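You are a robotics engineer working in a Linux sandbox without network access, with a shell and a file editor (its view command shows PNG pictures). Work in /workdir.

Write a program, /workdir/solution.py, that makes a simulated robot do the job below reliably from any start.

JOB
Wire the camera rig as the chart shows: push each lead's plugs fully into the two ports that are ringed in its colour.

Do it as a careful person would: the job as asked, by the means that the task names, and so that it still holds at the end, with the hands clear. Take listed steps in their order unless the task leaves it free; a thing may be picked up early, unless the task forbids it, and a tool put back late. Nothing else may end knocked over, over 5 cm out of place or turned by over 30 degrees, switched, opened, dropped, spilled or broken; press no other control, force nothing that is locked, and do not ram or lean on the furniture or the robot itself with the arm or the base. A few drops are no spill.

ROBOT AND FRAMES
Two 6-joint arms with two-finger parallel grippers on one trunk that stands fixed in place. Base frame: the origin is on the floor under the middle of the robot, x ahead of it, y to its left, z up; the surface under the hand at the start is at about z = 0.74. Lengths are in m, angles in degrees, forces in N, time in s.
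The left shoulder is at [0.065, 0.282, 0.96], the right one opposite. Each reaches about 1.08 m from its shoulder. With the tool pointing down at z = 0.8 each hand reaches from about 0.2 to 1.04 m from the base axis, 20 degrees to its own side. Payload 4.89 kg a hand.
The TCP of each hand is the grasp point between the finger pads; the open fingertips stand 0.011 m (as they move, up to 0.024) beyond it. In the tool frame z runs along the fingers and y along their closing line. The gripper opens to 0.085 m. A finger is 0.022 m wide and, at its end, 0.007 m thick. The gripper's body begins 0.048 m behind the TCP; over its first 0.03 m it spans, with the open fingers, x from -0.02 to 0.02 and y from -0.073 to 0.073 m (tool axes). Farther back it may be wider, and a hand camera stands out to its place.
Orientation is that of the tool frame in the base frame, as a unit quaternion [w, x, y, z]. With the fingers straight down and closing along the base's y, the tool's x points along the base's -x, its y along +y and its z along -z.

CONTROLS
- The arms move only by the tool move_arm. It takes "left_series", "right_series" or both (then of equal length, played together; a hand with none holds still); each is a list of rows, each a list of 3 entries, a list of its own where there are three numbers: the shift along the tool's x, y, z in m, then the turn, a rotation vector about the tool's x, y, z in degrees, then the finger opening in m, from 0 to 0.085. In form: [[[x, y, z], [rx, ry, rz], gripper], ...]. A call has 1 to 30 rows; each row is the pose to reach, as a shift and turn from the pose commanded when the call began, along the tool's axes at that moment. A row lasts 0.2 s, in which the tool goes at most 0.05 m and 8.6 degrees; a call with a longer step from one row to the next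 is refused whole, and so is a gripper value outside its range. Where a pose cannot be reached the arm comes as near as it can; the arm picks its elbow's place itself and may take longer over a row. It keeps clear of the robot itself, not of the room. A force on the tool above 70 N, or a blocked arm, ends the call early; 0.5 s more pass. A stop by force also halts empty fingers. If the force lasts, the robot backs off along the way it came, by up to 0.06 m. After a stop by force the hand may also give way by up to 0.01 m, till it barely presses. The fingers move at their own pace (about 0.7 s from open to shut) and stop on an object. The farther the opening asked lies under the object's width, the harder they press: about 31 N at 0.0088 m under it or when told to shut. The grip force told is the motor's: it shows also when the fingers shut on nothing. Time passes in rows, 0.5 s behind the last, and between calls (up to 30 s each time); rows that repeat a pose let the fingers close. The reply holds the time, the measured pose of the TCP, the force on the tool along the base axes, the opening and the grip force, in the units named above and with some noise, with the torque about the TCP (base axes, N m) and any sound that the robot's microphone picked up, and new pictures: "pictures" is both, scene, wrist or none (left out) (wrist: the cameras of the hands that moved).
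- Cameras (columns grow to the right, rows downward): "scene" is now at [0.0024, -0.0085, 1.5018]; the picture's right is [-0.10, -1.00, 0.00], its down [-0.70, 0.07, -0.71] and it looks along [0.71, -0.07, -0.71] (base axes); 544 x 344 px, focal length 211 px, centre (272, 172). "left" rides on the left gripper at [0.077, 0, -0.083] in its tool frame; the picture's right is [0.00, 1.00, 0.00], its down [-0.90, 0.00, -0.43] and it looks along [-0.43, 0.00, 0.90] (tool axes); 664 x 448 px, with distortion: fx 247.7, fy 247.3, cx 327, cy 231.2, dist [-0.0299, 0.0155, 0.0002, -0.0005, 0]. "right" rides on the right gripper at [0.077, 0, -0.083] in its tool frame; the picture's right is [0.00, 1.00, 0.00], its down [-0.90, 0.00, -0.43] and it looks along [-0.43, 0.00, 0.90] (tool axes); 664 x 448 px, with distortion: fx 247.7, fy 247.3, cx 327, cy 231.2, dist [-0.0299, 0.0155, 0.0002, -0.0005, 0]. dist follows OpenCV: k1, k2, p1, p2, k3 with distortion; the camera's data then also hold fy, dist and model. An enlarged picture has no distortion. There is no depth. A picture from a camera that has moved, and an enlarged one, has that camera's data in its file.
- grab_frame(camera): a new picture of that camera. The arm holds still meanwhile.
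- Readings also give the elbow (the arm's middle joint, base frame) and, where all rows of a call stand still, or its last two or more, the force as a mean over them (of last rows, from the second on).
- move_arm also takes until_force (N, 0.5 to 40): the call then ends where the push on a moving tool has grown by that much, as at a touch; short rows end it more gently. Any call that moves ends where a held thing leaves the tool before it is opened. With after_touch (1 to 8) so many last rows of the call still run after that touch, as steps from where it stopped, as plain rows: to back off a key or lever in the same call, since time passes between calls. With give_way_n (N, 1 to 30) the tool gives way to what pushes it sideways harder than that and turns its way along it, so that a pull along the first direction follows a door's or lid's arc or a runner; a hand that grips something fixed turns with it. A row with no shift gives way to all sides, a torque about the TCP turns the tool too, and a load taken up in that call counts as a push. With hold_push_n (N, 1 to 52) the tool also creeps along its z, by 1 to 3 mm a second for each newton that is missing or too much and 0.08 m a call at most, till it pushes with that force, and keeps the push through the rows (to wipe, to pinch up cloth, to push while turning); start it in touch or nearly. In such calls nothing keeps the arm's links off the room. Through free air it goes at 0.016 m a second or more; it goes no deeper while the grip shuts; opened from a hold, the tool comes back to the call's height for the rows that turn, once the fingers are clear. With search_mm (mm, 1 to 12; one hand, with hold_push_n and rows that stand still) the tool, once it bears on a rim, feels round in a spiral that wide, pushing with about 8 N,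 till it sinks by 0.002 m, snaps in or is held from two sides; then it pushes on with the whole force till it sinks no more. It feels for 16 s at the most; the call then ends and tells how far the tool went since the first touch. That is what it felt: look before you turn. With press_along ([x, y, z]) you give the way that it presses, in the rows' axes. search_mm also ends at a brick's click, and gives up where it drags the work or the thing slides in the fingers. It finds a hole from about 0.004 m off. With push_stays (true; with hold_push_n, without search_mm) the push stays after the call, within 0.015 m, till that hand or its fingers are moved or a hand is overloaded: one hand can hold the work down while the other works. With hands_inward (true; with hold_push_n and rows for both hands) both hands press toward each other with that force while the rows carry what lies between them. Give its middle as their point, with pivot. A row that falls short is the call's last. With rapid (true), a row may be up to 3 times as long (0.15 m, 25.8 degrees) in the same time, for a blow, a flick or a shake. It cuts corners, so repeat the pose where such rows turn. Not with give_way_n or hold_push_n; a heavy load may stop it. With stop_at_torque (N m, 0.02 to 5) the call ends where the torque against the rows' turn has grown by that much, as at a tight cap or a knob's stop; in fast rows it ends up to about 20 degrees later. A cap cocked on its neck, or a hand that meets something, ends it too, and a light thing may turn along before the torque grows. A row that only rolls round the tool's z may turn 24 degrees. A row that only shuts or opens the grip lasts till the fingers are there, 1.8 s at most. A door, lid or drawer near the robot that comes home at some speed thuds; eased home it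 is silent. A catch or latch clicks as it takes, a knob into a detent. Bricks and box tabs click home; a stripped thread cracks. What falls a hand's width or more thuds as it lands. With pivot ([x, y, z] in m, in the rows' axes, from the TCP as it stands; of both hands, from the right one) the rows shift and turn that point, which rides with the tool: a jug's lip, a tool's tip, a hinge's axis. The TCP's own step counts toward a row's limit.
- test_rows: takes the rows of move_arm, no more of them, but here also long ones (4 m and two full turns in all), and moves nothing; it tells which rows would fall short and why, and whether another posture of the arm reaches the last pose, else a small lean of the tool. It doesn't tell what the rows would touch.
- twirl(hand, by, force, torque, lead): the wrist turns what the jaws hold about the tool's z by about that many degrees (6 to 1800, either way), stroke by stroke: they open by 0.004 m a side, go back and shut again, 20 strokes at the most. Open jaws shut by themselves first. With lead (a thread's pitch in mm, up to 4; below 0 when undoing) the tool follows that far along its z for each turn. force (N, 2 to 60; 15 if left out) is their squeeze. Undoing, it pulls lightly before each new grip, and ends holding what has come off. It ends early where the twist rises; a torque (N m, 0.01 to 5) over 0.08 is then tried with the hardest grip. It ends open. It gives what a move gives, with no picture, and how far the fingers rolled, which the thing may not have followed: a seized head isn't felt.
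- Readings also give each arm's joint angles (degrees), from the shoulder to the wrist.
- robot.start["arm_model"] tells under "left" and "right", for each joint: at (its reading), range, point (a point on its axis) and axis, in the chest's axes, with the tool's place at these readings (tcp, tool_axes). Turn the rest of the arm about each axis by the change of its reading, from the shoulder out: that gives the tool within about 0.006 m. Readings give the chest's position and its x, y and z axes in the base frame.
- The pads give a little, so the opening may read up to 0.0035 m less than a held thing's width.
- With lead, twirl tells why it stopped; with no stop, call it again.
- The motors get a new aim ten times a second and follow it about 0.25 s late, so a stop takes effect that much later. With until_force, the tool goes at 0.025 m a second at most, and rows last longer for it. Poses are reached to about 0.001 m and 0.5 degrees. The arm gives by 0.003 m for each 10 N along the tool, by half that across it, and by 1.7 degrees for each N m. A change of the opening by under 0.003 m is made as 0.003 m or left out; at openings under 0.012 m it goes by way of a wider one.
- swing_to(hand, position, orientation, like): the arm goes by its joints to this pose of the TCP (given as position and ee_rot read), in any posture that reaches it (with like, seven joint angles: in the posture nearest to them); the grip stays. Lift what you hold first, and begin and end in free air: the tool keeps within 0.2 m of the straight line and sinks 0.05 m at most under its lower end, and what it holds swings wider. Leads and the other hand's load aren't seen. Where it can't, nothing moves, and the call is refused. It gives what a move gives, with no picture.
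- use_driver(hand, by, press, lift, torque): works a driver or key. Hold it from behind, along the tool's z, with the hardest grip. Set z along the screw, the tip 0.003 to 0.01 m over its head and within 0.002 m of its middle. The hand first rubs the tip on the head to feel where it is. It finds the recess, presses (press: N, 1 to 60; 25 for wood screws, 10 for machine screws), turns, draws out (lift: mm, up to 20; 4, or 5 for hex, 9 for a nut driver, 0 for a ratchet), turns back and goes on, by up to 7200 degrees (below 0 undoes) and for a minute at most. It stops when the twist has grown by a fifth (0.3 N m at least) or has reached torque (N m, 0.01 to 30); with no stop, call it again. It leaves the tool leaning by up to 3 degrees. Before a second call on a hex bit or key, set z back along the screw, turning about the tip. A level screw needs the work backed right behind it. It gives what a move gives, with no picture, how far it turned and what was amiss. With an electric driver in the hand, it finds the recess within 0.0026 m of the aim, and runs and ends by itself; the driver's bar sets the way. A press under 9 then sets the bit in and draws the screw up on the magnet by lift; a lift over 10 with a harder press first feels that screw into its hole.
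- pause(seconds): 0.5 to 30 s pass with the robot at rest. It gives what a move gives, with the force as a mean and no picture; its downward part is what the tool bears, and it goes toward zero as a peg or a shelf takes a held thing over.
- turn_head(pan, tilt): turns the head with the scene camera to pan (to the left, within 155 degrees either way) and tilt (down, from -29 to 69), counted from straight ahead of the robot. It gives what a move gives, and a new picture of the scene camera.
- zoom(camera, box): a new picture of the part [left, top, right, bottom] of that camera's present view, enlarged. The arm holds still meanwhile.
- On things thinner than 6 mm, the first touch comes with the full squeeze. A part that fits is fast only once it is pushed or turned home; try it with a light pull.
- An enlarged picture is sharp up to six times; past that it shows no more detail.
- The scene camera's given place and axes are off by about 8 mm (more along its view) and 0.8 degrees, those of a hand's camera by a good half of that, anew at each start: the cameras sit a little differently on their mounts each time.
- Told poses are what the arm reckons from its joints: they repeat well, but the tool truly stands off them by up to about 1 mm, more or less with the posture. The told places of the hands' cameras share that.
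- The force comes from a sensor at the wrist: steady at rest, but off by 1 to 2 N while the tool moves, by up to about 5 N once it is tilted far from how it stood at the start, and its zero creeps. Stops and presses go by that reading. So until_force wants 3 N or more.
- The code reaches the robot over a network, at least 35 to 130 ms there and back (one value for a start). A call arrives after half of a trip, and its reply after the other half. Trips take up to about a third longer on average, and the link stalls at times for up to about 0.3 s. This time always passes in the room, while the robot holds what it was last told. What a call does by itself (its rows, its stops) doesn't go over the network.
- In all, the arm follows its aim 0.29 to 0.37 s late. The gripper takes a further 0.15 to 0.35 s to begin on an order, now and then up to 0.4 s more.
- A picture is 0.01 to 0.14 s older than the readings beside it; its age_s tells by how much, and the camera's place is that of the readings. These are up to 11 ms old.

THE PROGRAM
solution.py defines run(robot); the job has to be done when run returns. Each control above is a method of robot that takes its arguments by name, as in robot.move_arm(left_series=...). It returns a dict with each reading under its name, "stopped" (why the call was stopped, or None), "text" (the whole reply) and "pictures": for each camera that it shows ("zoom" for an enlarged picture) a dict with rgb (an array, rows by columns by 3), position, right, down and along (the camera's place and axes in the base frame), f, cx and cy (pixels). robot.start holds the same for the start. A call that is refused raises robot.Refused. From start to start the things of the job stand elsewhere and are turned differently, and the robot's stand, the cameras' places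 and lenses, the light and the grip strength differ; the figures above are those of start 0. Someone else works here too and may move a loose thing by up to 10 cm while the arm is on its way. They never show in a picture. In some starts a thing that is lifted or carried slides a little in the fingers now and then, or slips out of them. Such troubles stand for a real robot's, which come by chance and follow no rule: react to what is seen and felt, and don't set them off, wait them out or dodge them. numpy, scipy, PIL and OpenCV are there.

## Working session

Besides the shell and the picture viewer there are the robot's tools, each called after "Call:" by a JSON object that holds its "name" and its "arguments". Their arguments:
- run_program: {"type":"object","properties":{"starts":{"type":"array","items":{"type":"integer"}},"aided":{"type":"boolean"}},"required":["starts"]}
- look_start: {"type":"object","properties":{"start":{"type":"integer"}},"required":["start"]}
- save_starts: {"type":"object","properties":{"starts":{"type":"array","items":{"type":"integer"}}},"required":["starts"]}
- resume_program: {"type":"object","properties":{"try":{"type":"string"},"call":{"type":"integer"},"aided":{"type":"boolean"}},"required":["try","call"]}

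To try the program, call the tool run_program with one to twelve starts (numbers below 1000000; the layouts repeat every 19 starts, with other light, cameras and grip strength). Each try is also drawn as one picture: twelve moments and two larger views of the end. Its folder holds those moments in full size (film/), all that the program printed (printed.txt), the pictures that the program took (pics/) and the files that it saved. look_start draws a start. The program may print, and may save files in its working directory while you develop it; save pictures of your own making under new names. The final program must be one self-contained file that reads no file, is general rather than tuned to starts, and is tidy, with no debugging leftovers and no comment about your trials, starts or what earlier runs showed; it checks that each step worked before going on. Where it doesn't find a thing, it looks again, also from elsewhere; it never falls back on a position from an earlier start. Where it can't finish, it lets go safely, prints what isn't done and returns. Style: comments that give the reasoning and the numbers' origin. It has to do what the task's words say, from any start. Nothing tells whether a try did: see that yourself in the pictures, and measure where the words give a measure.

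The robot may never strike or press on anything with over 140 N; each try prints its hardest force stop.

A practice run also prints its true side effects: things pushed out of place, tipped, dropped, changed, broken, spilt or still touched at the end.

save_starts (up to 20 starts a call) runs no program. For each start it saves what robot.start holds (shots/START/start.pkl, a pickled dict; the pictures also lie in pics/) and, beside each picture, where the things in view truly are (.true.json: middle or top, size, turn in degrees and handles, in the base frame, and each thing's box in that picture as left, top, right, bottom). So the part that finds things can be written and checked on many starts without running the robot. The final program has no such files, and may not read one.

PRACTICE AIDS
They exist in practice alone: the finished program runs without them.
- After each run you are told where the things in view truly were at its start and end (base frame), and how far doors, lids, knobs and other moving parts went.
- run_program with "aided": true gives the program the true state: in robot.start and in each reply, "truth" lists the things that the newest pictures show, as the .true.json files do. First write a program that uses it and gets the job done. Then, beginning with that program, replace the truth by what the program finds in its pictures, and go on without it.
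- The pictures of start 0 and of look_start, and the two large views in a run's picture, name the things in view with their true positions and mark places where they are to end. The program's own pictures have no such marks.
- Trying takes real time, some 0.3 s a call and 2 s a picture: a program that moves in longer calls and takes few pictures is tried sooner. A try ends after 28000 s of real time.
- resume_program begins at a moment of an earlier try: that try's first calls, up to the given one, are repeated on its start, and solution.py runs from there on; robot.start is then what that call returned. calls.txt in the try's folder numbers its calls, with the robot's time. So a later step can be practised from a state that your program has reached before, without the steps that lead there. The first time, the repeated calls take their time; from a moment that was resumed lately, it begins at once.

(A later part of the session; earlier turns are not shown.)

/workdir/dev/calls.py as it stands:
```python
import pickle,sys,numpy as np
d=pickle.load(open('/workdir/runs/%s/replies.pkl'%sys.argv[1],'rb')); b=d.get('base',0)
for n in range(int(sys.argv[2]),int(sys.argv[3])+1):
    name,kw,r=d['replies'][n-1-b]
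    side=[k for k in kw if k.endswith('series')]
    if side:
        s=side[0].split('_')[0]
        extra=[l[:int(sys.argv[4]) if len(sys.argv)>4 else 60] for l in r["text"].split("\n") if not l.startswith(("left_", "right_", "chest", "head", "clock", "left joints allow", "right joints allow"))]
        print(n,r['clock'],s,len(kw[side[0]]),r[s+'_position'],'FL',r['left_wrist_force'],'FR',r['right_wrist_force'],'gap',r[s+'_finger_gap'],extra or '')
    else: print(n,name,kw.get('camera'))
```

```bash
cd /workdir && cat src/d_job.py
```

```text
# ---------------------------------------------------------------- taking a plug

class Clutter:
    """How high things stand round a plug that lies at `pose`, as far as one picture tells."""

    def __init__(self, view, plug, pose, table, reach):
        def laid(mask, z):
            return view.from_above(mask, np.r_[pose.p[:2], z], reach, 0.001)[0] > 0.5

        def disc(size):
            return cv2.getStructuringElement(cv2.MORPH_ELLIPSE, (size, size))

        def wider_than(cells, size):
            return cv2.morphologyEx(cells.astype(np.uint8), cv2.MORPH_OPEN, disc(size))

        # Other leads are taken to lie as high as this plug: a cord reaches 2 mm over its axis and
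        # a plug 8. The plug itself, swollen by 1.5 mm for the blur, is no obstacle.
        level = pose.place(-UP * BODY / 2)[2]
        coloured = np.max([view.mask(colour) for colour in COLOURS], 0)
        own = [(pose.place(part)[:, None] + around(0, 0.0015)).reshape(-1, 3) for part in plug.parts]
        leads, bodies = np.zeros((2, *laid(coloured, level).shape), np.uint8)
        for colour, (_, _, tip_width, tip) in PLUGS.items():
            lead = laid(view.without(view.mask(colour), own), level)
            leads |= wider_than(lead, 2)
            bodies |= wider_than(lead, 8)
            # The metal tips have no colour, so each body is drawn out by a tip's length both ways.
            for outline in cv2.findContours(wider_than(lead, 8), cv2.RETR_EXTERNAL, cv2.CHAIN_APPROX_NONE)[0]:
                middle, sides, angle = cv2.minAreaRect(outline)
                drawn = [side + 2000 * tip if side == max(sides) else 1000 * tip_width for side in sides]
                cv2.fillConvexPoly(leads, cv2.boxPoints((middle, drawn, angle)).round().astype(np.int32), 1)
        # A tray's rim is as beige as its floor, but it is the 4 mm that border on the mat.
        rim = table + RIM_HEIGHT
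        mat = wider_than(laid(view.mask("mat"), rim), 3)
        tray = wider_than(~laid(coloured, rim) & (mat == 0), 3)
        for _ in range(16):                 # the mat goes on under a plug that lies along a rim
            mat = cv2.dilate(mat, disc(3)) & (tray == 0)
        rims = tray & cv2.dilate(mat, disc(9))
        dark = wider_than(laid((view.hsv[..., 2] > 0.15).astype(np.float32), rim) == 0, 5)
        self.tops = np.max([leads * (level + 0.002), bodies * (level + 0.008), (rims | dark) * rim], 0)
        self.corner = pose.p[:2] - reach

    def depth(self, points):
        """How deep the points would stick in those things, as a root mean square."""
        cells = np.clip(np.round((points[:, :2] - self.corner) / 0.001), 0, len(self.tops) - 1)
        return np.sqrt(np.mean(np.maximum(0, self.tops[tuple(cells.astype(int).T)] - points[:, 2]) ** 2))


class Grasp:
    """A way to take a loose plug, with the tool tilted from above it toward its cord."""

    FREE = 0.0003       # the depth in clutter that a graze of the fingers' very edge comes to

    def __init__(self, plug, pose, tilt, back, flipped=False):
        """`back` is how far behind the face the middle of the pads' contact lies. The camera is
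        on the side of the tip; a flipped grasp has the tool turned half round."""
        axis = pose.R[:, 2]
        ahead = -axis if flipped else axis
        across = unit(np.cross(ahead, UP))
        over = np.cross(across, ahead)
        sin, cos, tan = (f(np.radians(tilt)) for f in (np.sin, np.cos, np.tan))
        axes = np.c_[cos * ahead + sin * over, across, sin * ahead - cos * over]
        body = pose.place(plug.parts[0]) - pose.p
        self.width = np.ptp(body @ across)
        # The pads' lowest corner goes to 1.5 mm over what the plug lies on.
        depth = min(np.max(body @ over), 0.007) - 0.0015
        side, tan = (1 if tilt >= 0 else -1), max(abs(tan), 1e-6)
        contact = -depth * tan, min(depth / tan, 2 * PAD_X / cos - depth * tan)
        self.bite = pose.p - back * axis
        corner = self.bite - side * np.mean(contact) * ahead - depth * over
        self.tool = Pose(corner - axes @ [-side * PAD_X, 0, PAD_Z], axes)
        self.opening = self.width + 0.007
        self.held = self.tool.inverse() @ pose
        self.tilt, self.back = tilt, back

    def fingertips(self):
        """Points on the undersides of the fingers, all along their way from open to shut."""
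        edge = [(x, PAD_Z) for x in np.linspace(-PAD_X, PAD_X, 9)]
        edge += [(x, PAD_Z - up) for x in (-PAD_X, PAD_X) for up in (0.003, 0.006, 0.009, 0.012)]
        sides = np.arange(self.width / 2 + 0.001, self.opening / 2 + 0.008, 0.0015)
        return self.tool.place([(x, y, z) for x, z in edge for y in (*sides, *-sides)])


def spare(held):
    """How far the pads stay off the port's face when a plug that is held like that is home."""
    return -held.local([[PAD_X, 0, PAD_Z], [-PAD_X, 0, PAD_Z]])[:, 2].max()


# ---------------------------------------------------------------- the job

class Job:
    HOVER = 0.018       # of the tip over the port while it is aimed: its ring still shows whole

    def __init__(self, robot):
        self.hands = left, right = Hand(robot, "left"), Hand(robot, "right")
        left.other, right.other = right, left
        self.plugs = {colour: Plug(colour) for colour in COLOURS}
        self.rig = self.room = None
        self.done = set()                   # the ports whose plugs were felt or seen to be home
        self.lay_by = None                  # where the plug in hand can be put down again
        self.lay_bys = {colour: [] for colour in COLOURS}       # where plugs were moved to so far
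        self.failed = []                    # the grasps that did not work, and are not tried again
        self.balked = set()                 # the ports at which a push has failed
        self.snags = 0                      # how often a cord has held a hand back
        self.in_doubt = False               # whether a setback may have shifted the rig

    def set_rig(self, rig):
        self.rig, self.room = rig, Room(rig)
        for hand in self.hands:
            hand.room = self.room

    # ------------------------------------------------------------ survey

    def find_rings(self):
        """The rings' rough places. The hands look in turn, from the free air up and behind them."""
        z = TABLE_GUESS + HUB_HEIGHT + 0.005
        for (x, y), hand in itertools.product(((0.5, 0.2), (0.45, 0.3), (0.52, 0.12)), self.hands):
            hand.follow([Pose([x, hand.sign * y, 1.12], tool_axes(0, 28))], FULLY_OPEN)
            blobs = ring_blobs(hand.look(), z)
            if blobs:                       # blur washes out some rings unless they are enlarged
                middle = np.median([point for _, point in blobs], 0)
                rings = ring_rows(ring_blobs(hand.look(around(middle, np.array([0.14, 0.24, 0]))), z))
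                note("first look", hand.side, len(blobs), bool(rings), hand.gains)  #DEV
                if rings:
                    return rings
        raise Setback("the rig's rings are not to be seen")

    def survey(self):
        """Find the rig, measure its ports and both hand cameras' mounts, and find the walls."""
        for hand in self.hands:
            if hand.look().rgb.std() < 0.03:        # a picture of the table has 0.15 or more
                raise Setback(f"the {hand.side} hand's camera shows nothing")
        self.set_rig(Rig(self.find_rings()))
        middle, views = self.rig.rings().mean(0), []
        # Turns about two axes show where a camera sits on its hand; near and far views show the
        # scale. These four (inward yaw, lean, distance, sideways) settle it to about 0.5 mm.
        for hand in self.hands:
            for yaw, lean, distance, aside in ((-30, 12, 0.2, 0.1), (0, 55, 0.21, -0.03),
                                               (70, 35, 0.23, 0), (0, 25, 0.42, 0)):
                target = middle + [0, hand.sign * aside, 0]
                poses = (hand.viewpoint(target, -hand.sign * yaw, lean + more, distance)
                         for more in (0, 10, 20))
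                pose = next((p for p in poses if hand.room_for(p, FULLY_OPEN) > 0.04), None)
                if pose:
                    hand.go(pose, FULLY_OPEN)
                    views.append(hand.look(np.concatenate([around(r, 0.035) for r in self.rig.rings()])))
            hand.park()
        mounts = self.rig.calibrate(views)
        self.set_rig(self.rig)
        note("rig", self.rig.pose.p.round(4), heading(self.rig.pose.R[:, 0]).round(2))  #DEV
        for hand in self.hands:
            hand.mount_error = mounts[hand.side]
            self.room.see_side(self.overview(hand), hand.side)
        return self.rig

    def overview(self, hand, x=-0.03, y=0.31):
        """A picture of the table about this place of the rig's frame, y to the hand's side."""
        target = self.room.frame.place([x, hand.sign * y, -HUB_HEIGHT])
        poses = (hand.viewpoint(target, 0, lean, 0.27) for lean in (-5, 5, 15, 25))
        pose = next((pose for pose in poses if hand.room_for(pose, FULLY_OPEN) > 0.02), None)
        if pose is None:
            raise Setback("the hand cannot get over the table to look")
        hand.other.park()                   # before or after, as the arms let each other by
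        hand.go(pose, FULLY_OPEN)
        hand.other.park()
        return hand.look()

    def find_rig(self, hand):
        """See if the rig still stands where it stood, from far enough to take in 10 cm round it."""
        middle = self.rig.rings().mean(0)
        for pose in (hand.home(), *(hand.viewpoint(middle, -hand.sign * yaw, lean, 0.36)
                                    for yaw, lean in ((0, 25), (40, 35)))):
            hand.go(pose, FULLY_OPEN)
            view = hand.look(around(middle, np.array([0.17, 0.24, 0])))
            if self.rig.find(view):
                self.in_doubt = False
                return
        raise Setback("the rig's rings are not to be seen")

    # ------------------------------------------------------------ finding a loose plug

    def loose_blobs(self, view, plug):
        """Where the view shows blobs like this colour's plugs, other than rings and chart."""
        hidden = []
        for key in ((plug.colour, "hub"), (plug.colour, "device")):
            ring = self.rig.port(key) + circle(RING_RADIUS + 0.002, 12)
            standing = self.rig.port(key) + around(UP * 0.02, np.array([0.01, 0.01, 0.02]))
            hidden += [ring, standing] if key in self.rig.plugged else [ring]
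        blobs = plug.blobs(view, view.at_height(view.centre, self.rig.table() + 0.01), 0.33, hidden)
        return [blob for blob in blobs if self.room.frame.local(blob)[0] < CHART_FOOT + 0.02]

    def loose_plug(self, plug):
        """A hand that sees a loose plug of the colour, its wide and close pictures, and the pose.

        The search begins on the side of the lead's device, and then goes over the whole table.
        """
        first = self.hands[int(self.rig.ports[plug.colour, "device"][1] < 0)]
        for hand, x, y in ((first, -0.03, 0.31), (first, -0.03, 0.06), (first.other, -0.03, 0.25),
                           (first, 0.08, 0.12), (first.other, 0.08, 0.08), (first, 0.1, 0.36),
                           (first, -0.15, 0.2)):
            wide = self.overview(hand, x, y)
            # Of a lead's two plugs the inner one goes first: the outer one is then dragged less
            # near to the tray's inner rim. One that could not be taken makes way for the other.
            blobs = sorted(self.loose_blobs(wide, plug)[:3], key=lambda blob: hand.sign * blob[1])
            for blob in sorted(blobs, key=lambda blob: sum(
                    np.linalg.norm((grasp.bite - blob)[:2]) < 0.025 for grasp in self.failed)):
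                view = hand.look(around(blob, np.array([0.045, 0.045, 0.003])))
                pose, share = plug.fit_lying([view], blob, self.rig.table())
                note("lying", plug.colour, hand.side, describe(self, pose), "share %.2f" % share)  #DEV
                if share > 0.5:
                    return hand, wide, view, pose
        raise Setback("no loose plug of the colour is to be seen")

    # ------------------------------------------------------------ choosing a grasp

    def seat(self, hand, plug, key, held):
        """The tool pose in which the plug, held like that, is home in the port; or None."""
        if spare(held) < 0.0003:
            return None
        yaws = (0, 180) if plug.flat else range(-180, 180, 5)
        tools = [self.rig.home(key, yaw) @ held.inverse() for yaw in yaws]
        # The hand comes from the front if it can, else from its own side.
        front = self.rig.pose.R @ turn(UP, -hand.sign)[:, 1]
        return next((tool for tool in sorted(tools, key=lambda tool: -tool.R[:, 1] @ front)[:25]
                     if all(hand.room_for(tool.shifted(UP * up), plug.width) > 0.003
                            for up in (0.008, plug.tip + self.HOVER))), None)

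    def possible(self, hand, grasp):
        """Whether the hand has room to come down into the grasp, and none like it has failed."""
        if any(np.linalg.norm(grasp.bite - failed.bite) < 0.005
               and grasp.tool.R[:, 2] @ failed.tool.R[:, 2] > 0.9 for failed in self.failed):
            return False
        return all(hand.room_for(grasp.tool.shifted(UP * up), grasp.opening) > 0.003 for up in (0.005, 0.016, 0.03))

    def ready_grasp(self, hand, plug, key, pose, clutter, choosy=True):
        """The best grasp that leaves the plug ready for its port; or None.

        With a tilt under 40 degrees the camera all but touches the rig at the port. Such grasps,
        and those that graze something, are a last resort.
        """
        depth, least_tilt = (Grasp.FREE, 40) if choosy else (np.inf, 30)
        grasps = [Grasp(plug, pose, tilt, back) for tilt in range(least_tilt, 61, 5)
                  for back in np.arange(0.013, 0.0235, 0.001)]
        rated = [(clutter.depth(g.fingertips()), g) for g in grasps if spare(g.held) > 0.003]
        rated.sort(key=lambda r: r[0] / 0.0001 + abs(r[1].tilt - 50) / 10 + abs(spare(r[1].held) - 0.005) / 0.003)
        unfit = set()                       # tilts with which the hand cannot get to the port
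        for met, grasp in rated:
            if met <= depth and grasp.tilt not in unfit and self.possible(hand, grasp):
                # The cord may swivel the plug in the fingers by some 6 degrees, either way.
                if all(self.seat(hand, plug, key, Grasp(plug, pose, grasp.tilt + swivel, 0.024).held)
                       for swivel in (-6, 6)):
                    note("ready grasp tilt", grasp.tilt, "back %.1f spare %.1f depth %.2f" % (grasp.back * 1000, spare(grasp.held) * 1000, met * 1000))  #DEV
                    return grasp
                unfit.add(grasp.tilt)
        return None

    def any_grasp(self, hand, plug, pose, clutter, depth=Grasp.FREE):
        """The best free grasp that merely lifts the plug; or None."""
< truncated lines 260-325 >
....shifted(UP * 0.0012)])
        hand.send([hand.aim], 0)
        # The gap tells which sides are gripped, and whether a cord is caught too.
        gap = hand.gap
        flat = abs(gap - plug.width) < 0.0012 or askew and plug.width < gap < np.hypot(plug.width, plug.thickness)
        if not flat and abs(gap - plug.thickness) > 0.0012:
            hand.let_go(grasp.opening, UP * 0.03)
            raise Setback(f"the fingers shut to {gap * 1000:.0f} mm, which is not the plug's size")
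        seen = hand.pose.inverse() @ grasp.tool @ grasp.held
        axis, closing = unit(seen.R[:, 2] * [1, 0, 1]), np.eye(3)[1]
        hand.plug, hand.trail = plug, []
        hand.held = plug.frame(seen.p * [1, 0, 1], axis, closing if flat else np.cross(closing, axis))
        hand.move([hand.aim.shifted(UP * 0.02)])
        self.failed.remove(grasp)

    def laying(self, hand, held, spot):
        """The tool pose that lays a plug, held like that, at the spot; or None.

        It lies level if the hand has room for that, and else is set down tip first.
        """
        level = unit(spot.R[:, 2] * [1, 1, 0])
        own = Plug.frame(held.place(-UP * BODY / 2), held.R[:, 2], np.eye(3)[1])
        for pitch, side in itertools.product((0, 20, 40, 60), (1, -1)):
            across = np.cross(level, UP)
            axis = turn(across, -pitch) @ level
            middle = spot.place(-UP * BODY / 2) - axis[2] * 0.025 * UP
            tool = Plug.frame(middle, axis, side * across) @ own.inverse()
            if tool.R[2, 2] < -0.3 and min(hand.room_for(tool.shifted(UP * up), 0.025) for up in (0.005, 0.03)) > 0.003:
                return tool
        return None

    def free_spot(self, hand, plug, wide, pose, held):
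        """A near place, not tried yet, where the plug would lie free and could be taken well."""
        clutter = Clutter(wide, plug, pose, self.rig.table(), 0.3)
        middle = pose.place(-UP * BODY / 2)
        ends = [self.rig.port(end) for end in self.rig.plugged if end[0] == plug.colour]
        patch = np.array([(0, y, z) for y in np.arange(-0.024, 0.025, 0.002) for z in np.arange(-0.035, 0.02, 0.002)])
        spots = []
        # The part of the table in front of and beside the rig, from the trays' front to their back.
        for x, y in itertools.product(np.arange(-0.14, 0.07, 0.02), np.arange(-0.4, 0.41, 0.02)):
            place = self.room.frame.place([x, y, 0.01 - HUB_HEIGHT])
            # The cord turns a plug that points elsewhere, and drags one over 0.27 m from its end.
            if self.room.clearance(np.array([[*place + UP * 0.02, 0]])) < 0.029 or any(
                    not 0.15 < np.linalg.norm(end - place) < 0.27 for end in ends):
                continue
            axis = -turn(UP, 0.65 * heading(ends[0] - place) if ends else 0)[:, 0]
            spot = plug.frame(place + axis * BODY / 2, axis, np.cross(UP, axis))
            if clutter.depth(spot.place(patch) - UP * 0.005) < Grasp.FREE / 2:
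                again = sum(np.linalg.norm(place - tried) < 0.03 for tried in self.lay_bys[plug.colour])
                spots.append((np.linalg.norm(place - middle) + again, place, spot))
        # The plug may come to lie 15 mm farther out and swung by 15 degrees; at best it is within
        # reach even so.
        for swing, (_, place, spot) in itertools.product((15, 0), sorted(spots, key=lambda spot: spot[0])):
            swung = [Pose(spot.p + [swing / 1000, 0, 0], turn(UP, by) @ spot.R) for by in (-swing, swing)]
            if (all(self.possible(hand, Grasp(plug, lying, 45, GRIP_BACK)) for lying in swung)
                    and self.laying(hand, held, spot)):
                note("spot", describe(self, spot), swing)  #DEV
                self.lay_bys[plug.colour].append(place)
                return spot
        raise Setback("there is no free place to lay the plug")

    def put_down(self, hand):
        if hand.trail:                      # going back the same way undoes what has caught
            hand.move(hand.trail[::-1])
        tool = self.laying(hand, hand.held, self.lay_by)
        if tool is None:
            raise Setback("the hand has no room to put the plug down")
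        hand.go(tool.shifted(UP * 0.02))
        short = hand.lower(tool.shifted(-UP * 0.004))
        note("put down short %.1f" % (short * 1000))  #DEV
        hand.let_go(hand.gap + 0.008, UP * 0.03)

    def rake(self, hand, plug, pose, clutter):
        """Push a plug off the rim that it lies against, with shut fingers that pass over the rim."""
        grasps = [Grasp(plug, pose, 0, BODY / 2, flipped) for flipped in (False, True)]
        grasp = min(grasps, key=lambda grasp: grasp.tool.R[0, 0])
        middle, across = pose.place(-UP * BODY / 2), grasp.tool.R[:, 1]
        beside = np.array([(out, along) for out in np.arange(0.007, 0.018, 0.001) for along in (-0.01, 0, 0.01)])
        way = min((across, -across), key=lambda way: clutter.depth(
            middle + beside @ [way, pose.R[:, 2]] - UP * 0.005))
        # Shut, the fingers are 14 mm thick; they start 2 mm off the plug, and touch the rim first.
        start = grasp.tool.shifted(-way * (grasp.width / 2 + 0.009))
        start.p[2] = self.rig.table() + RIM_HEIGHT + PAD_Z
        self.failed.append(grasp)
        if middle[2] > self.rig.table() + RIM_HEIGHT + 0.003 or hand.room_for(start.shifted(UP * 0.005), 0) < 0.003:
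            raise Setback("the plug lies where the hand cannot take it")
        hand.go(start.shifted(UP * 0.015), 0)
        short = hand.lower(start.shifted(-UP * 0.001))
        hand.follow([hand.aim.shifted(UP * 0.001)])
        hand.follow([hand.aim.shifted(way * 0.027)], speed=0.05, until_force=6)
        note("rake short %.1f" % (short * 1000), "way", way.round(2), hand.force)  #DEV
        hand.follow([hand.aim.shifted(UP * 0.03)])

    # ------------------------------------------------------------ aiming

    def carry(self, hand, hover):
        """Bring a plug near its port, past the leads that are finished.

        Their loops stand behind the hub, up to 0.12 m high, and may hang out over the tray. So the
        hand turns while it is over the table, to lean away from them, and then slides along 0.04 m
        in front of the ports. After a snag there it goes over the loops instead.
        """
        end = hover.shifted(self.rig.pose.R @ [-0.04, 0, 0.11 if self.snags % 2 else 0.05])
        along = self.rig.pose.R[:, 1]
        line = spread([end.shifted(along * ((hand.aim.p - end.p) @ along)), end], 0.02, 1)
        start = next((pose for pose in line if hand.room_for(pose, hand.gap) > 0.02), end)
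        hand.feel_to(start)
        hand.trail = [start]
        self.snags += 1                     # till it is through
        hand.feel_to(end)
        self.snags -= 1
        hand.trail.append(end)

    def watchpoints(self, hand, key, tool):
        """Poses from which the other hand sees the plug from the side, the best first.

        At 70 degrees from the holding hand's view, the plugs beside it no longer hide it. The poses
        lie at least 12 degrees apart, so that a cord that hides it from one may not from the next.
        """
        watcher, target = hand.other, self.rig.port(key) + UP * 0.025
        yaw = heading(np.cross(tool.R[:, 1], UP))
        options = []
        for side, angle, lean, distance in itertools.product(
                (1, -1), (68, 82, 96, 54), (45, 30, 58), (0.25, 0.3, 0.21, 0.36)):
            azimuth = (yaw + side * angle + 180) % 360 - 180
            if -12 < -watcher.sign * azimuth < 115:     # from farther across, the arms meet
                cost = abs(angle - 70) / 15 + abs(45 - lean) / 12 + abs(distance - 0.25) / 0.06
                options.append((cost, watcher.viewpoint(target, azimuth, lean, distance)))
        holder, poses = hand.arm.balls(tool, 0.03), []
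        for _, pose in sorted(options, key=lambda option: option[0]):
            if len(poses) < 5 and all(pose.gap_to(other)[1] > 12 for other in poses):
                balls = watcher.arm.balls(pose, FULLY_OPEN)
                if balls is not None and self.room.clearance(balls, holder) > 0.02:
                    poses.append(pose)
        if not poses:
            raise Setback("the other hand finds no place to watch from")
        return poses

    def sight(self, hand, key, watchpoints):
        """Measure the rig's place and how the plug is held, with both hands' cameras.

        Cords may hide the plug, so side views are added till they show most of one outline.
        """
        port, plug = self.rig.port(key), hand.plug
        points = np.r_[around(port, np.array([0.06, 0.06, 0])),
                       around((hand.pose @ hand.held).p + UP * 0.015, 0.035)]
        sides = []
        for _ in range(3):
            watchpoints.sort(key=lambda pose: not hand.other.route(pose, FULLY_OPEN))
            hand.other.go(watchpoints[0], FULLY_OPEN)
            hand.check_grip()
            sides.append(hand.other.look(points))
            views = [hand.look(points), *sides]
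            if self.rig.register(views):
                tool = views[0].told @ hand.mount.inverse()
                pose, share = plug.fit_held(views, Fingers(hand.side, tool, hand.gap), hand.held)
                step = hand.held.step_to(tool.inverse() @ pose)  #DEV
                note("sight", key, "share %.2f" % share, "moved in hand", (step[:3] * 1000).round(1), np.degrees(step[3:]).round(1), "y %.1f spare %.1f" % ((tool.inverse() @ pose).p[1] * 1000, spare(tool.inverse() @ pose) * 1000))  #DEV
                if share > 0.64 + 0.14 * len(sides):
                    hand.held = tool.inverse() @ pose
                    return
            watchpoints.append(watchpoints.pop(0))
        raise Setback("the plug and its ring could not be made out")

    def aim(self, hand, key, skip):
        """Bring the plug over its port, measure it there, and give the tool's pose for home."""
        hover = watchpoints = None
        for _ in range(5):
            seat = self.seat(hand, hand.plug, key, hand.held)
            if seat is None:
                raise Setback("as the plug is held, the hand cannot bring it to the port")
            wanted = seat.shifted(UP * (hand.plug.tip + self.HOVER))
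            if hover and np.all(np.less(hover.gap_to(wanted), (0.006, 8))):
                return seat
            if not hand.trail and any(row == "hub" for _, row in self.rig.plugged):
                self.carry(hand, wanted)
            hover = wanted
            hand.go(hover)
            if not watchpoints or hand.clearance(hover, 0.03) < 0.01:
                watchpoints = self.watchpoints(hand, key, hover)
                watchpoints = watchpoints[skip:] + watchpoints[:skip]
            self.sight(hand, key, watchpoints)
        raise Setback("the plug does not stay put in the fingers")

    # ------------------------------------------------------------ pushing home

    @staticmethod
    def steer(hand, seat, drop, force=np.zeros(3)):
        """Go down by `drop`, and bring the grip back over the hole, since the arm bends under a push.

        What the hole itself pushes the hand aside (0.3 mm for each N) is not fought.
        """
        grip = hand.held.place(-UP * GRIP_BACK)
        off = hand.pose.place(grip) - seat.place(grip) - 0.0003 * force
        axes = seat.R @ hand.pose.R.T @ hand.aim.R
        goal = Pose(hand.aim.place(grip) - [off[0], off[1], drop] - axes @ grip, axes)
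        return hand.send([hand.aim.toward(goal, 0.5), goal, goal])

    def push(self, hand, seat):
        """Push the plug home in steps. True if it is; False if it bears on the rim, jams or slips."""
        grip, rest, snapped = hand.held.place(-UP * GRIP_BACK), hand.force, False
        for _ in range(18):
            force = hand.force - rest
            left = (hand.pose.place(grip) - seat.place(grip))[2]
            note("  push left %.1f" % (left * 1000), "off", ((hand.pose.place(grip) - seat.place(grip))[:2] * 1000).round(2), "F", force.round(1), "turn %.2f" % hand.pose.gap_to(seat)[1], "snap" * snapped)  #DEV
            # The plugs snap in at 18 N at most, and nothing resists before the tip is in.
            on_rim = force[2] > 6 and left > hand.plug.tip - 0.0007
            amiss = on_rim or force[2] > 34 or left < -0.002 or hand.lost_plug() or hand.cut_short
            if amiss or (snapped and left < 0.0015):
                break
            snapped |= "snap" in self.steer(hand, seat, 0.004, force)["text"]
        hand.ease_off()
        return snapped and left < 0.003

    def insert(self, hand, key):
        plug = hand.plug
        # The plug is least well seen in the pads' plane, so later tries are set off in that plane,
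        # by what the tip's chamfer takes up.
        for tries, aside in enumerate((0, 0, 0.0012, -0.0012)):
            seat = self.aim(hand, key, tries)
            seat = seat.shifted(aside * np.cross(UP, seat.R[:, 1]))
            hand.follow([seat.shifted(UP * (plug.tip + 0.004))], speed=0.09)
            self.steer(hand, seat, hand.pose.p[2] - seat.p[2] - plug.tip - 0.0015)
            home = self.push(hand, seat)
            if home or hand.lost_plug():
                hand.let_go(max(hand.gap, plug.thickness) + 0.012, -0.05 * hand.aim.R[:, 2])
                self.rig.plugged.add(key)
                if not home:
                    raise Setback("the plug slipped from the fingers at the port")
                return
            self.balked.add(key)
            hand.move([hand.aim.shifted(UP * (plug.tip + 0.012))])
        raise Setback("the plug does not go in")

    def lift_cord(self, key):
        """Feel for a cord over the port with empty fingers, and bend it up and away.

        A cord that hangs there gets pinched under the plug, and that feels just like the catch. It
        springs back if it is pushed aside, but keeps the bend of a lift by 0.04 m.
        """
        over = self.rig.port(key) + UP * (PAD_Z + 0.002)
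        ways = ((hand, Pose(over, self.rig.pose.R @ tool_axes(hand.sign * yaw, 0)))
                for hand in sorted(self.hands, key=lambda hand: -hand.sign * over[1]) for yaw in (-90, 90))
        hand, tool = next((way for way in ways if way[0].room_for(way[1].shifted(UP * 0.01), 0.04) > 0.002),
                          (None, None))
        if hand is None:
            raise Setback("no hand has room to feel for a cord over the port")
        hand.other.park()
        hand.go(tool.shifted(UP * 0.13), 0.04)
        hand.lower(tool)
        hand.send([hand.aim], 0)
        note("lift cord", key, hand.side, "short %.1f gap %.1f" % ((hand.pose.p - tool.p)[2] * 1000, hand.gap * 1000))  #DEV
        if hand.gap > 0.0015:
            between_rows = 0.025 if key[1] == "hub" else -0.025
            hand.follow([hand.aim.shifted(self.rig.pose.R @ [between_rows, 0, 0.04])], until_force=4)
        hand.let_go(0.02, tool.p + UP * 0.13 - hand.aim.p)
```

```bash
cd /workdir && cat src/e_run.py
```

```text
    # ------------------------------------------------------------ checking

    def inspect(self, keys):
        """Look at these ports. Gives how far each plug stands out, or None if there is none.

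        Cords hide a part of each plug, so the views of two places of each hand are fitted
        together, and those of two more places each if some plug still seems amiss.
        """
        views, outs = [], dict.fromkeys(keys)
        for places in (((0, 50), (45, 45)), ((-25, 40), (80, 50))):
            amiss = [key for key, out in outs.items() if not self.is_home(out)]
            for hand in self.hands if amiss else ():
                hand.other.park()
                target = self.rig.pose.place([0.06, hand.sign * 0.03, 0.02])
                points = np.concatenate([around(ring + UP * 0.02, 0.025) for ring in self.rig.rings()])
                for yaw, lean in places:
                    pose = hand.viewpoint(target, -hand.sign * yaw, lean, 0.28)
                    if hand.room_for(pose, FULLY_OPEN) > 0.03:
                        hand.go(pose, FULLY_OPEN)
                        view = hand.look(points)
                        if self.rig.find(view):
                            views.append(view)
            for key in amiss:
                out, share = self.plugs[key[0]].fit_standing(views, self.rig.home(key))
                note("standing", key, "out %.1f share %.2f of %d" % (out * 1000, share, len(views)))  #DEV
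                # A plug that is there shows about half of its outline, an empty ring next to none.
                outs[key] = out if share > 0.15 * len(views) else None
        if keys and len(views) < 2:
            raise Setback("the rig's rings are not to be seen")
        return outs

    @staticmethod
    def is_home(out):
        """How far a plug stands out is seen to 0.6 mm at worst."""
        return out is not None and out < 0.0007

    def press_home(self, key, out):
        """Take a plug that stands out of its port by so much, and push it in."""
        plug = self.plugs[key[0]]
        self.rig.plugged.remove(key)
        lying = [plug.frame(np.zeros(3), np.eye(3)[0], across) for across in np.eye(3)[1:]]
        seats = ((hand, self.seat(hand, plug, key, Grasp(plug, pose, tilt, 0.021).held))
                 for tilt in (50, 60, 70) for pose in lying for hand in self.hands)
        hand, seat = next((pair for pair in seats if pair[1]), (None, None))
        self.rig.plugged.add(key)
        if seat is None:
            raise Setback("no hand can get at the plug")
        tool, back = seat.shifted(UP * out), -0.05 * seat.R[:, 2]
        hand.go(tool.shifted(back), plug.width + 0.012)
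        reached = hand.follow([tool], speed=0.05, until_force=6)
        if reached:
            hand.send([hand.aim], 0)
            hand.plug, hand.trail, hand.held = plug, [], seat.inverse() @ self.rig.home(key)
            self.push(hand, seat)           # past its catch a plug does not snap, so sight decides
        hand.let_go(plug.width + 0.012, back)
        if not reached:
            raise Setback("the fingers met something on their way to the plug")

    # ------------------------------------------------------------ the whole job

    def order(self):
        """The ports in the order in which they are wired.

        Devices go from the inside out on each side, so that no cord is dragged over a lead that
        is still to come. On the hub the flat plugs go first: they fit only two ways round, so the
        hand may have to come from the side, over ports that are still empty. The inner one leads,
        while no other cord hides it from the side, and the round ones follow from that end.
        """
        across = {key: port[1] for key, port in self.rig.ports.items()}
        devices = [key for key in across if key[1] == "device"]
        flat = [key for key in across if key[1] == "hub" and self.plugs[key[0]].flat]
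        others = [key for key in across if key not in devices + flat]
        return (sorted(devices, key=lambda key: (across[key] < 0, abs(across[key]))),
                sorted(flat, key=lambda key: abs(across[key]))
                + sorted(others, key=lambda key: abs(across[key] - across[flat[0]])))

    def wire(self, key):
        """One try at a port. A plug that stands there already is pushed on, not fetched."""
        if any(hand.popped for hand in self.hands):
            return                          # the check comes first, while that plug still lies free
        if self.in_doubt:
            self.withdraw()
            self.find_rig(self.hands[0])
        out = self.inspect([key])[key] if key in self.rig.plugged else None
        if out is None:
            self.rig.plugged.discard(key)
            if key in self.balked:
                self.balked.remove(key)
                self.lift_cord(key)
            hand = self.pick(self.plugs[key[0]], key)
            self.find_rig(hand.other)
            self.insert(hand, key)
        elif not self.is_home(out):
            self.press_home(key, out)
        self.done.add(key)
        note("DONE", key); snapshot(self)  #DEV

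    def attempt(self, what, tries, step, *arguments):
        """Try a step so many times, with empty hands each time; gives its result, or None."""
        for _ in range(tries):
            try:
                return step(*arguments)
            except Setback as setback:
                print(f"{what}: {setback}")
                note("SETBACK", what, setback)  #DEV
                self.in_doubt = True
                self.free_hands()
                if self.rig: snapshot(self)  #DEV
        return None

    def free_hands(self):
        """Put down what a hand holds; if that fails, let it go where it is."""
        for hand in self.hands if self.room else ():
            try:
                if hand.plug:
                    self.put_down(hand)
            except Setback as setback:
                note("SETBACK in put_down", setback)  #DEV
                hand.let_go(hand.gap + 0.012, UP * 0.03)
            hand.back_out()

    def work(self):
        """Do the job; gives what is not done."""
        if not self.attempt("the survey", 3, self.survey):
            return ["the rig could not be surveyed, so nothing is wired"]
        snapshot(self)  #DEV
        wanted = []
        for row in self.order():
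            wanted += row
            # A port that fails is left for a while, since a plug may lie under another lead.
            for tries in (4, 3, 2, 2):
                for key in wanted:
                    if key not in self.done:
                        self.attempt(name(key), tries, self.wire, key)
                # A cord that is caught can draw a plug out again, so all of them are looked at.
                for hand in self.hands:
                    hand.popped = False
                outs = self.attempt("the check", 2, self.inspect, self.rig.plugged)
                if outs:
                    self.done = {key for key, out in outs.items() if self.is_home(out)}
                if self.done.issuperset(wanted):
                    break
        return ([f"{name(key)} is not home" for key in self.rig.ports if key not in self.done]
                + ["the plugs could not be checked by sight"] * (outs is None))

    def withdraw(self):
        """Take both hands clear of the work."""
        self.free_hands()
        for hand in self.hands * 2 if self.room else ():    # one may have to go before the other
            hand.park()


def name(key):
    return f"the {key[1]}'s {key[0]} plug"


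def run(robot):
    job = Job(robot)
    try:
        undone = job.work()
    finally:
        job.withdraw()
    print("Not done: " + "; ".join(undone) + "." if undone else "All twelve plugs are home.")
```

```bash
cd /workdir && sed -n 255,330p src/d_job.py; cat dev/hooks.py dev/m3.py build.py
```

```text
                unfit.add(grasp.tilt)
        return None

    def any_grasp(self, hand, plug, pose, clutter, depth=Grasp.FREE):
        """The best free grasp that merely lifts the plug; or None."""
        grasps = [Grasp(plug, pose, tilt, back, flipped) for tilt in (0, 20, -20, 40, -40)
                  for back in np.arange(0.004, 0.025, 0.002) for flipped in (False, True)]
        rated = [(clutter.depth(grasp.fingertips()), grasp) for grasp in grasps]
        rated.sort(key=lambda r: r[0] / 0.0001 + abs(r[1].tilt) / 40 + abs(r[1].back - BODY / 2) / 0.006
                   + r[1].tool.R[0, 0])
        grasp = next((grasp for met, grasp in rated if met <= depth and self.possible(hand, grasp)), None)
        note("any grasp", grasp and (grasp.tilt, round(grasp.back * 1000), round(clutter.depth(grasp.fingertips()) * 1000, 2)), "least depth %.2f" % (min(r[0] for r in rated) * 1000))  #DEV
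        return grasp

    # ------------------------------------------------------------ picking up and putting down

    def pick(self, plug, key):
        """Get a plug of the colour into a hand, held ready for the port; gives that hand."""
        for turns_left in (3, 2, 1, 0):
            hand, wide, view, pose = self.loose_plug(plug)
            clutter = Clutter(view, plug, pose, self.rig.table(), 0.05)
            grasp = (self.ready_grasp(hand, plug, key, pose, clutter, turns_left > 0)
                     or self.any_grasp(hand, plug, pose, clutter, np.inf)
                     or Grasp(plug, pose, 0, BODY / 2, flipped=pose.R[0, 2] > 0))
            pose = self.look_closer(hand, plug, view, pose, grasp)
            clutter = Clutter(view, plug, pose, self.rig.table(), 0.05)
            grasp = self.ready_grasp(hand, plug, key, pose, clutter, turns_left > 0)
            if grasp:
                self.take(hand, plug, grasp)
                self.lay_by = pose
                return hand
            # It lies out of reach, turned the wrong way or against something: move it first.
            grasp = self.any_grasp(hand, plug, pose, clutter, Grasp.FREE if turns_left % 2 else np.inf)
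            if grasp:
                self.lay_by = self.free_spot(hand, plug, wide, pose, grasp.held)
                self.take(hand, plug, grasp, askew=pose.p[2] > self.rig.table() + 0.02)     # it hangs
                self.put_down(hand)
            else:
                self.rake(hand, plug, pose, clutter)
        raise Setback("the plug does not come to lie so that it can be taken")

    def look_closer(self, hand, plug, view, pose, grasp):
        """A second look, from close by, gives the height and shows if the plug is still there."""
        poses = [grasp.tool.shifted(up * UP - back * grasp.tool.R[:, 2])
                 for back, up in ((0.06, 0), (0.04, 0.015), (0.02, 0.03), (0, 0.04), (0, 0.07), (0, 0.1), (0, 0.02))]
        wide = grasp.opening + 0.02
        hand.go(next((p for p in poses if hand.room_for(p, wide) > 0.008), poses[-1]), wide)
        middle = pose.place(-UP * BODY / 2)
        near = hand.look(around(middle, np.array([0.035, 0.035, 0.003])))
        pose, share = plug.fit_lying([view, near], middle, self.rig.table())
        note("lying2", plug.colour, describe(self, pose), "share %.2f" % share)  #DEV
        if share < 0.45:
            raise Setback("the plug does not lie as it was seen")
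        return pose

    def take(self, hand, plug, grasp, askew=False):
        """With `askew`, a grip across the corners of a flat plug will do as well."""
        self.failed.append(grasp)           # till it has worked
        hand.send([hand.aim], grasp.opening)
        hand.go(grasp.tool.shifted(UP * 0.016))
        # The plug's height is seen only to 2 mm or so, so the fingers feel for what it lies on.
        # A touch that comes too soon may be the sensor's noise, and counts only if it comes twice.
        for _ in range(2):
            short = hand.lower(grasp.tool.shifted(-UP * 0.003)) - 0.003
            if short < 0.002:
                break
        note("descent short %.1f" % (short * 1000), "miss", ((hand.pose.p - grasp.tool.p) * 1000).round(1), "z %.1f" % ((hand.pose.p[2] - grasp.tool.p[2] + grasp.fingertips()[:, 2].min() - self.rig.table()) * 1000), hand.force)  #DEV
        if short > 0.0035:
            hand.follow([hand.aim.shifted(UP * 0.03)])
            raise Setback("the fingers met something over the plug")
        hand.send([hand.aim.shifted(UP * 0.0012)])
        hand.send([hand.aim], 0)
        # The gap tells which sides are gripped, and whether a cord is caught too.
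        gap = hand.gap
        flat = abs(gap - plug.width) < 0.0012 or askew and plug.width < gap < np.hypot(plug.width, plug.thickness)
        if not flat and abs(gap - plug.thickness) > 0.0012:
import pickle, time, base64, zlib, traceback
REPLIES = []
LOG = open("log.txt", "w") if __name__ != "replay" else None
def note(*a):
    line = "%6.1f #%d " % (CLOCK[0], BASE[0] + len(REPLIES)) + " ".join(str(x) for x in a)
    if LOG: LOG.write(line + "\n"); LOG.flush()
    else: print(line)
CLOCK = [0.0]; BASE = [0]
def told(hand, reply, poses):
    CLOCK[0] = reply["clock"]
    if CLOCK[0] > 1300: raise RuntimeError("dev time cap")
    extra = [l for l in reply["text"].split("\n") if not l.startswith(("left_", "right_", "chest", "head", "clock", "left joints allow", "right joints allow"))]
    if reply["stopped"] or extra: note("   call", hand.side, len(poses), (reply["stopped"] or "")[:70], [e[:90] for e in extra if not e.startswith("stopped in")], "F", hand.force, "gap", hand.gap)
def keep(*a): pass
def describe(job, pose):
    m = pose.place(-UP * BODY / 2); l = job.rig.pose.local(m)
    return "mid %s rig %s tail %.0f pitch %.0f roll %.0f" % (m.round(4), (l[:2] * 1000).round(), heading(-pose.R[:, 2]), np.degrees(np.arcsin(pose.R[2, 2])), np.degrees(np.arcsin(abs(pose.R[2, 1]))))
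class Recorder:
    def __init__(s, robot):
        s._r = robot; s.start = robot.start; s.Refused = robot.Refused
    def __getattr__(s, name):
        f = getattr(s._r, name)
        def call(**kw):
            r = f(**kw)
            REPLIES.append((name, kw, {**r, "pictures": {c: {k: v for k, v in p.items() if k != "rgb"} for c, p in r.get("pictures", {}).items()}}))
            return r
        return call
def state_of(job):
    return dict(done=job.done, rig=vars(job.rig).copy(), frame=job.room.frame, sides=dict(job.room.sides),
                hands={h.side: dict(aim=h.aim, opening=h.opening, mount_error=h.mount_error, gains=h.gains) for h in job.hands})
def plain(o):
    if isinstance(o, Pose): return ("POSE", o.p, o.R)
    if isinstance(o, dict): return {k: plain(v) for k, v in o.items()}
    if isinstance(o, set): return set(o)
    return o
def unplain(o):
    if isinstance(o, tuple) and len(o) == 3 and isinstance(o[0], str) and o[0] == "POSE": return Pose(o[1], o[2])
    if isinstance(o, dict): return {k: unplain(v) for k, v in o.items()}
    return o
STATES = {}
def snapshot(job):
    if job.rig: STATES[BASE[0] + len(REPLIES)] = plain(state_of(job))
def restore(robot, blob):
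    d = pickle.loads(zlib.decompress(base64.b64decode(blob))); st = unplain(d["state"])
    now = robot.start; start = d["start"]
    for p in start["pictures"].values(): p["rgb"] = np.broadcast_to(np.uint8(np.arange(p["rgb"][1]) % 50 + 100)[:, None] * np.uint8([0, 1, 1]) + np.uint8([100, 0, 0]), p["rgb"])
    robot.start = start
    job = Job(robot); rig = Rig.__new__(Rig); vars(rig).update(st["rig"]); job.set_rig(rig)
    job.room.frame = st["frame"]; job.room.sides = st["sides"]
    for h in job.hands: h.gains = d.get("gains", {}).get(h.side); vars(h).update(st["hands"][h.side]); h.read(d["reading"])
    if d.get("fresh"):
        for h in job.hands: h.aim = h.pose; h.opening = min(h.gap, FULLY_OPEN)
    BASE[0] = d["call"]; job.done = st.get('done', set(rig.plugged)); job.survey = lambda: True
    return job
def dump(robot):
    if LOG:
        start = {**robot.start, "pictures": {c: {**p, "rgb": p["rgb"].shape} for c, p in robot.start["pictures"].items()}}
        pickle.dump(dict(start=start, replies=REPLIES, states=STATES, base=BASE[0]), open("replies.pkl", "wb"))
def run(robot):
    robot=Recorder(robot)
    try:
        job=restore(robot,BLOB) if "BLOB" in globals() else Job(robot)
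        undone=job.work(); job.withdraw(); note("MISSING",undone); print(undone or "ALL HOME"); snapshot(job)
    except Exception: note(traceback.format_exc()); print("CRASH")
    dump(robot)
"""python3 build.py final | python3 build.py dev/main.py [run call]"""
import sys,glob,pickle,zlib,base64,re
src=''.join(open(f).read() for f in sorted(glob.glob('/workdir/src/[a-e]_*.py')))
if sys.argv[1]=='final':
    src=''.join(l for l in src.splitlines(True) if not l.rstrip().endswith('#DEV'))
else:
    src+='\n'+open('/workdir/dev/hooks.py').read()
    if len(sys.argv)>2:
        d=pickle.load(open('/workdir/runs/%s/replies.pkl'%sys.argv[2],'rb')); n=int(sys.argv[3])
        reading=[r for name,kw,r in d['replies'][:n-d.get('base',0)] if 'left_position' in r][-1]
        sys.path.insert(0,'/workdir/dev'); import off
        gains={c:off.colour_gains(off.pic('/workdir/runs/%s/pics/000_%s'%(sys.argv[2],c))) for c in('left','right')}
        src+='BLOB=%r\n'%base64.b64encode(zlib.compress(pickle.dumps(dict(start=d['start'],state=d['states'][max(k for k in d['states'] if k<=n)],fresh=n not in d['states'],reading=reading,call=n,gains=gains))))
    src+=open(sys.argv[1]).read()
open('/workdir/solution.py','w').write(src); compile(src,'solution.py','exec')
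```

```bash
cd /workdir && ls runs | tail -20; python3 dev/calls.py 046_start2048 435 478 260
```

```text
039_start2044
040_start2048
040_start2049
040_start2050
040_start2051
040_start2052
040_start2053
040_start2054
040_start2055
040_start2056
040_start2057
040_start2058
040_start2059
041_start2048
042_start2048
043_start2048
044_start2048
045_start2048
046_start2048
047_start2048
435 632.5 right 3 [0.661, 0.0383, 0.8202] FL [1.6, 1.8, 0.5] FR [-2.5, -3.6, 6.3] gap 0.012 
436 633.9 right 3 [0.661, 0.038, 0.8169] FL [1.6, 1.7, 0.4] FR [-3.0, -1.4, 7.1] gap 0.012 
437 635.2 right 3 [0.6609, 0.0389, 0.8155] FL [1.4, 1.4, 0.5] FR [-3.6, -3.6, 12.9] gap 0.012 
438 636.5 right 3 [0.6608, 0.038, 0.8107] FL [1.5, 1.5, 0.6] FR [-0.5, -1.8, 10.8] gap 0.012 ['heard: snap']
439 637.9 right 3 [0.6608, 0.038, 0.8107] FL [1.5, 1.4, 0.4] FR [0.5, -2.7, 1.3] gap 0.012 
440 639.2 right 1 [0.6608, 0.038, 0.8107] FL [1.3, 1.5, 0.6] FR [0.2, -2.5, 1.0] gap 0.0237 
441 640.6 right 3 [0.6277, 0.0381, 0.8478] FL [1.3, 1.3, 0.6] FR [0.1, -2.0, 0.2] gap 0.0237 
442 643.1 right 9 [0.4897, -0.1598, 1.0289] FL [1.4, 1.5, 0.4] FR [0.5, -0.7, 0.2] gap 0.0851 
443 646.3 left 12 [0.6637, 0.3703, 0.9136] FL [0.6, 0.2, 0.3] FR [0.9, -0.8, 0.3] gap 0.0851 
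444 zoom left
445 zoom left
446 651.3 left 20 [0.6508, 0.322, 0.798] FL [1.9, -0.5, 0.6] FR [0.6, -0.9, 0.5] gap 0.0397 
447 zoom left
448 653.2 left 1 [0.6509, 0.3222, 0.7979] FL [2.0, -0.5, 0.4] FR [0.5, -0.7, 0.4] gap 0.0195 
449 655.0 left 5 [0.617, 0.3452, 0.89] FL [1.8, -0.6, -0.4] FR [0.6, -0.8, 0.7] gap 0.0195 
450 656.2 left 2 [0.6171, 0.3451, 0.8899] FL [2.0, -0.5, -0.6] FR [0.5, -0.6, 0.5] gap 0.0195 
451 657.9 left 2 [0.6171, 0.3451, 0.89] FL [1.9, -0.6, -0.6] FR [0.5, -0.9, 0.6] gap 0.0195 
452 659.1 left 2 [0.6171, 0.3451, 0.89] FL [1.9, -0.5, -0.6] FR [0.7, -0.8, 0.7] gap 0.0195 
453 660.8 left 2 [0.6171, 0.3451, 0.89] FL [1.9, -0.6, -0.5] FR [0.5, -0.7, 0.3] gap 0.0195 
454 662.0 left 2 [0.6171, 0.3451, 0.89] FL [1.7, -0.6, -0.3] FR [0.5, -0.7, 0.5] gap 0.0195 
455 663.7 left 2 [0.6171, 0.3451, 0.89] FL [2.1, -0.5, -0.7] FR [0.6, -0.6, 0.5] gap 0.0195 
456 665.0 left 2 [0.6171, 0.3451, 0.89] FL [1.9, -0.4, -0.3] FR [0.7, -0.4, 0.6] gap 0.0195 
457 666.9 left 2 [0.6171, 0.3451, 0.89] FL [1.8, -0.4, -0.6] FR [0.5, -0.4, 0.4] gap 0.0195 
458 668.0 left 2 [0.6171, 0.3451, 0.89] FL [2.0, -0.5, -0.5] FR [0.5, -0.4, 0.5] gap 0.0195 
459 669.7 left 2 [0.617, 0.344, 0.8912] FL [1.9, -0.7, -0.4] FR [0.8, -0.6, 0.5] gap 0.0195 
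460 675.7 left 21 [0.5961, 0.0904, 0.9136] FL [2.1, -2.0, 0.0] FR [0.6, -0.6, 0.8] gap 0.0848 
461 zoom left
462 678.5 left 8 [0.6459, 0.1858, 0.9256] FL [1.5, -0.2, 0.1] FR [0.5, -0.8, 0.7] gap 0.0848 
463 zoom left
464 681.3 left 7 [0.4902, 0.2799, 1.0298] FL [1.4, 0.0, 0.1] FR [0.6, -1.0, 0.7] gap 0.0848 
465 683.5 right 7 [0.5932, 0.0291, 0.9124] FL [1.6, 0.0, 0.0] FR [-0.4, -3.7, 0.9] gap 0.0851 
466 zoom right
467 686.4 right 8 [0.6452, -0.067, 0.9247] FL [1.6, 0.1, 0.0] FR [0.1, -1.6, 0.3] gap 0.0851 
468 zoom right
469 691.3 right 7 [0.4904, -0.1598, 1.0304] FL [1.3, 0.1, 0.0] FR [0.7, -0.7, 0.3] gap 0.0851 
470 zoom left
471 694.1 left 8 [0.6637, 0.371, 0.9136] FL [0.2, 0.5, 0.5] FR [0.7, -0.4, 0.5] gap 0.0848 
472 zoom left
473 zoom left
474 696.9 left 8 [0.6391, 0.3351, 0.8175] FL [1.7, -0.6, 0.3] FR [0.4, -0.5, 0.5] gap 0.0392 
475 zoom left
476 699.2 left 7 [0.6816, 0.3032, 0.791] FL [0.3, 0.7, -0.3] FR [0.3, -0.6, 0.5] gap 0.0 
477 700.9 left 5 [0.6821, 0.303, 0.7794] FL [0.3, 0.4, 1.4] FR [0.6, -0.6, 0.5] gap 0.0 ["stopped in row 5 (left hand): the force on the tool changed by as much as was asked; the commanded pose now lies on the row's line, as far along as the tool got"]
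478 702.0 left 2 [0.6821, 0.303, 0.7803] FL [0.6, 0.1, 0.2] FR [0.5, -0.6, 0.5] gap 0.0 
```

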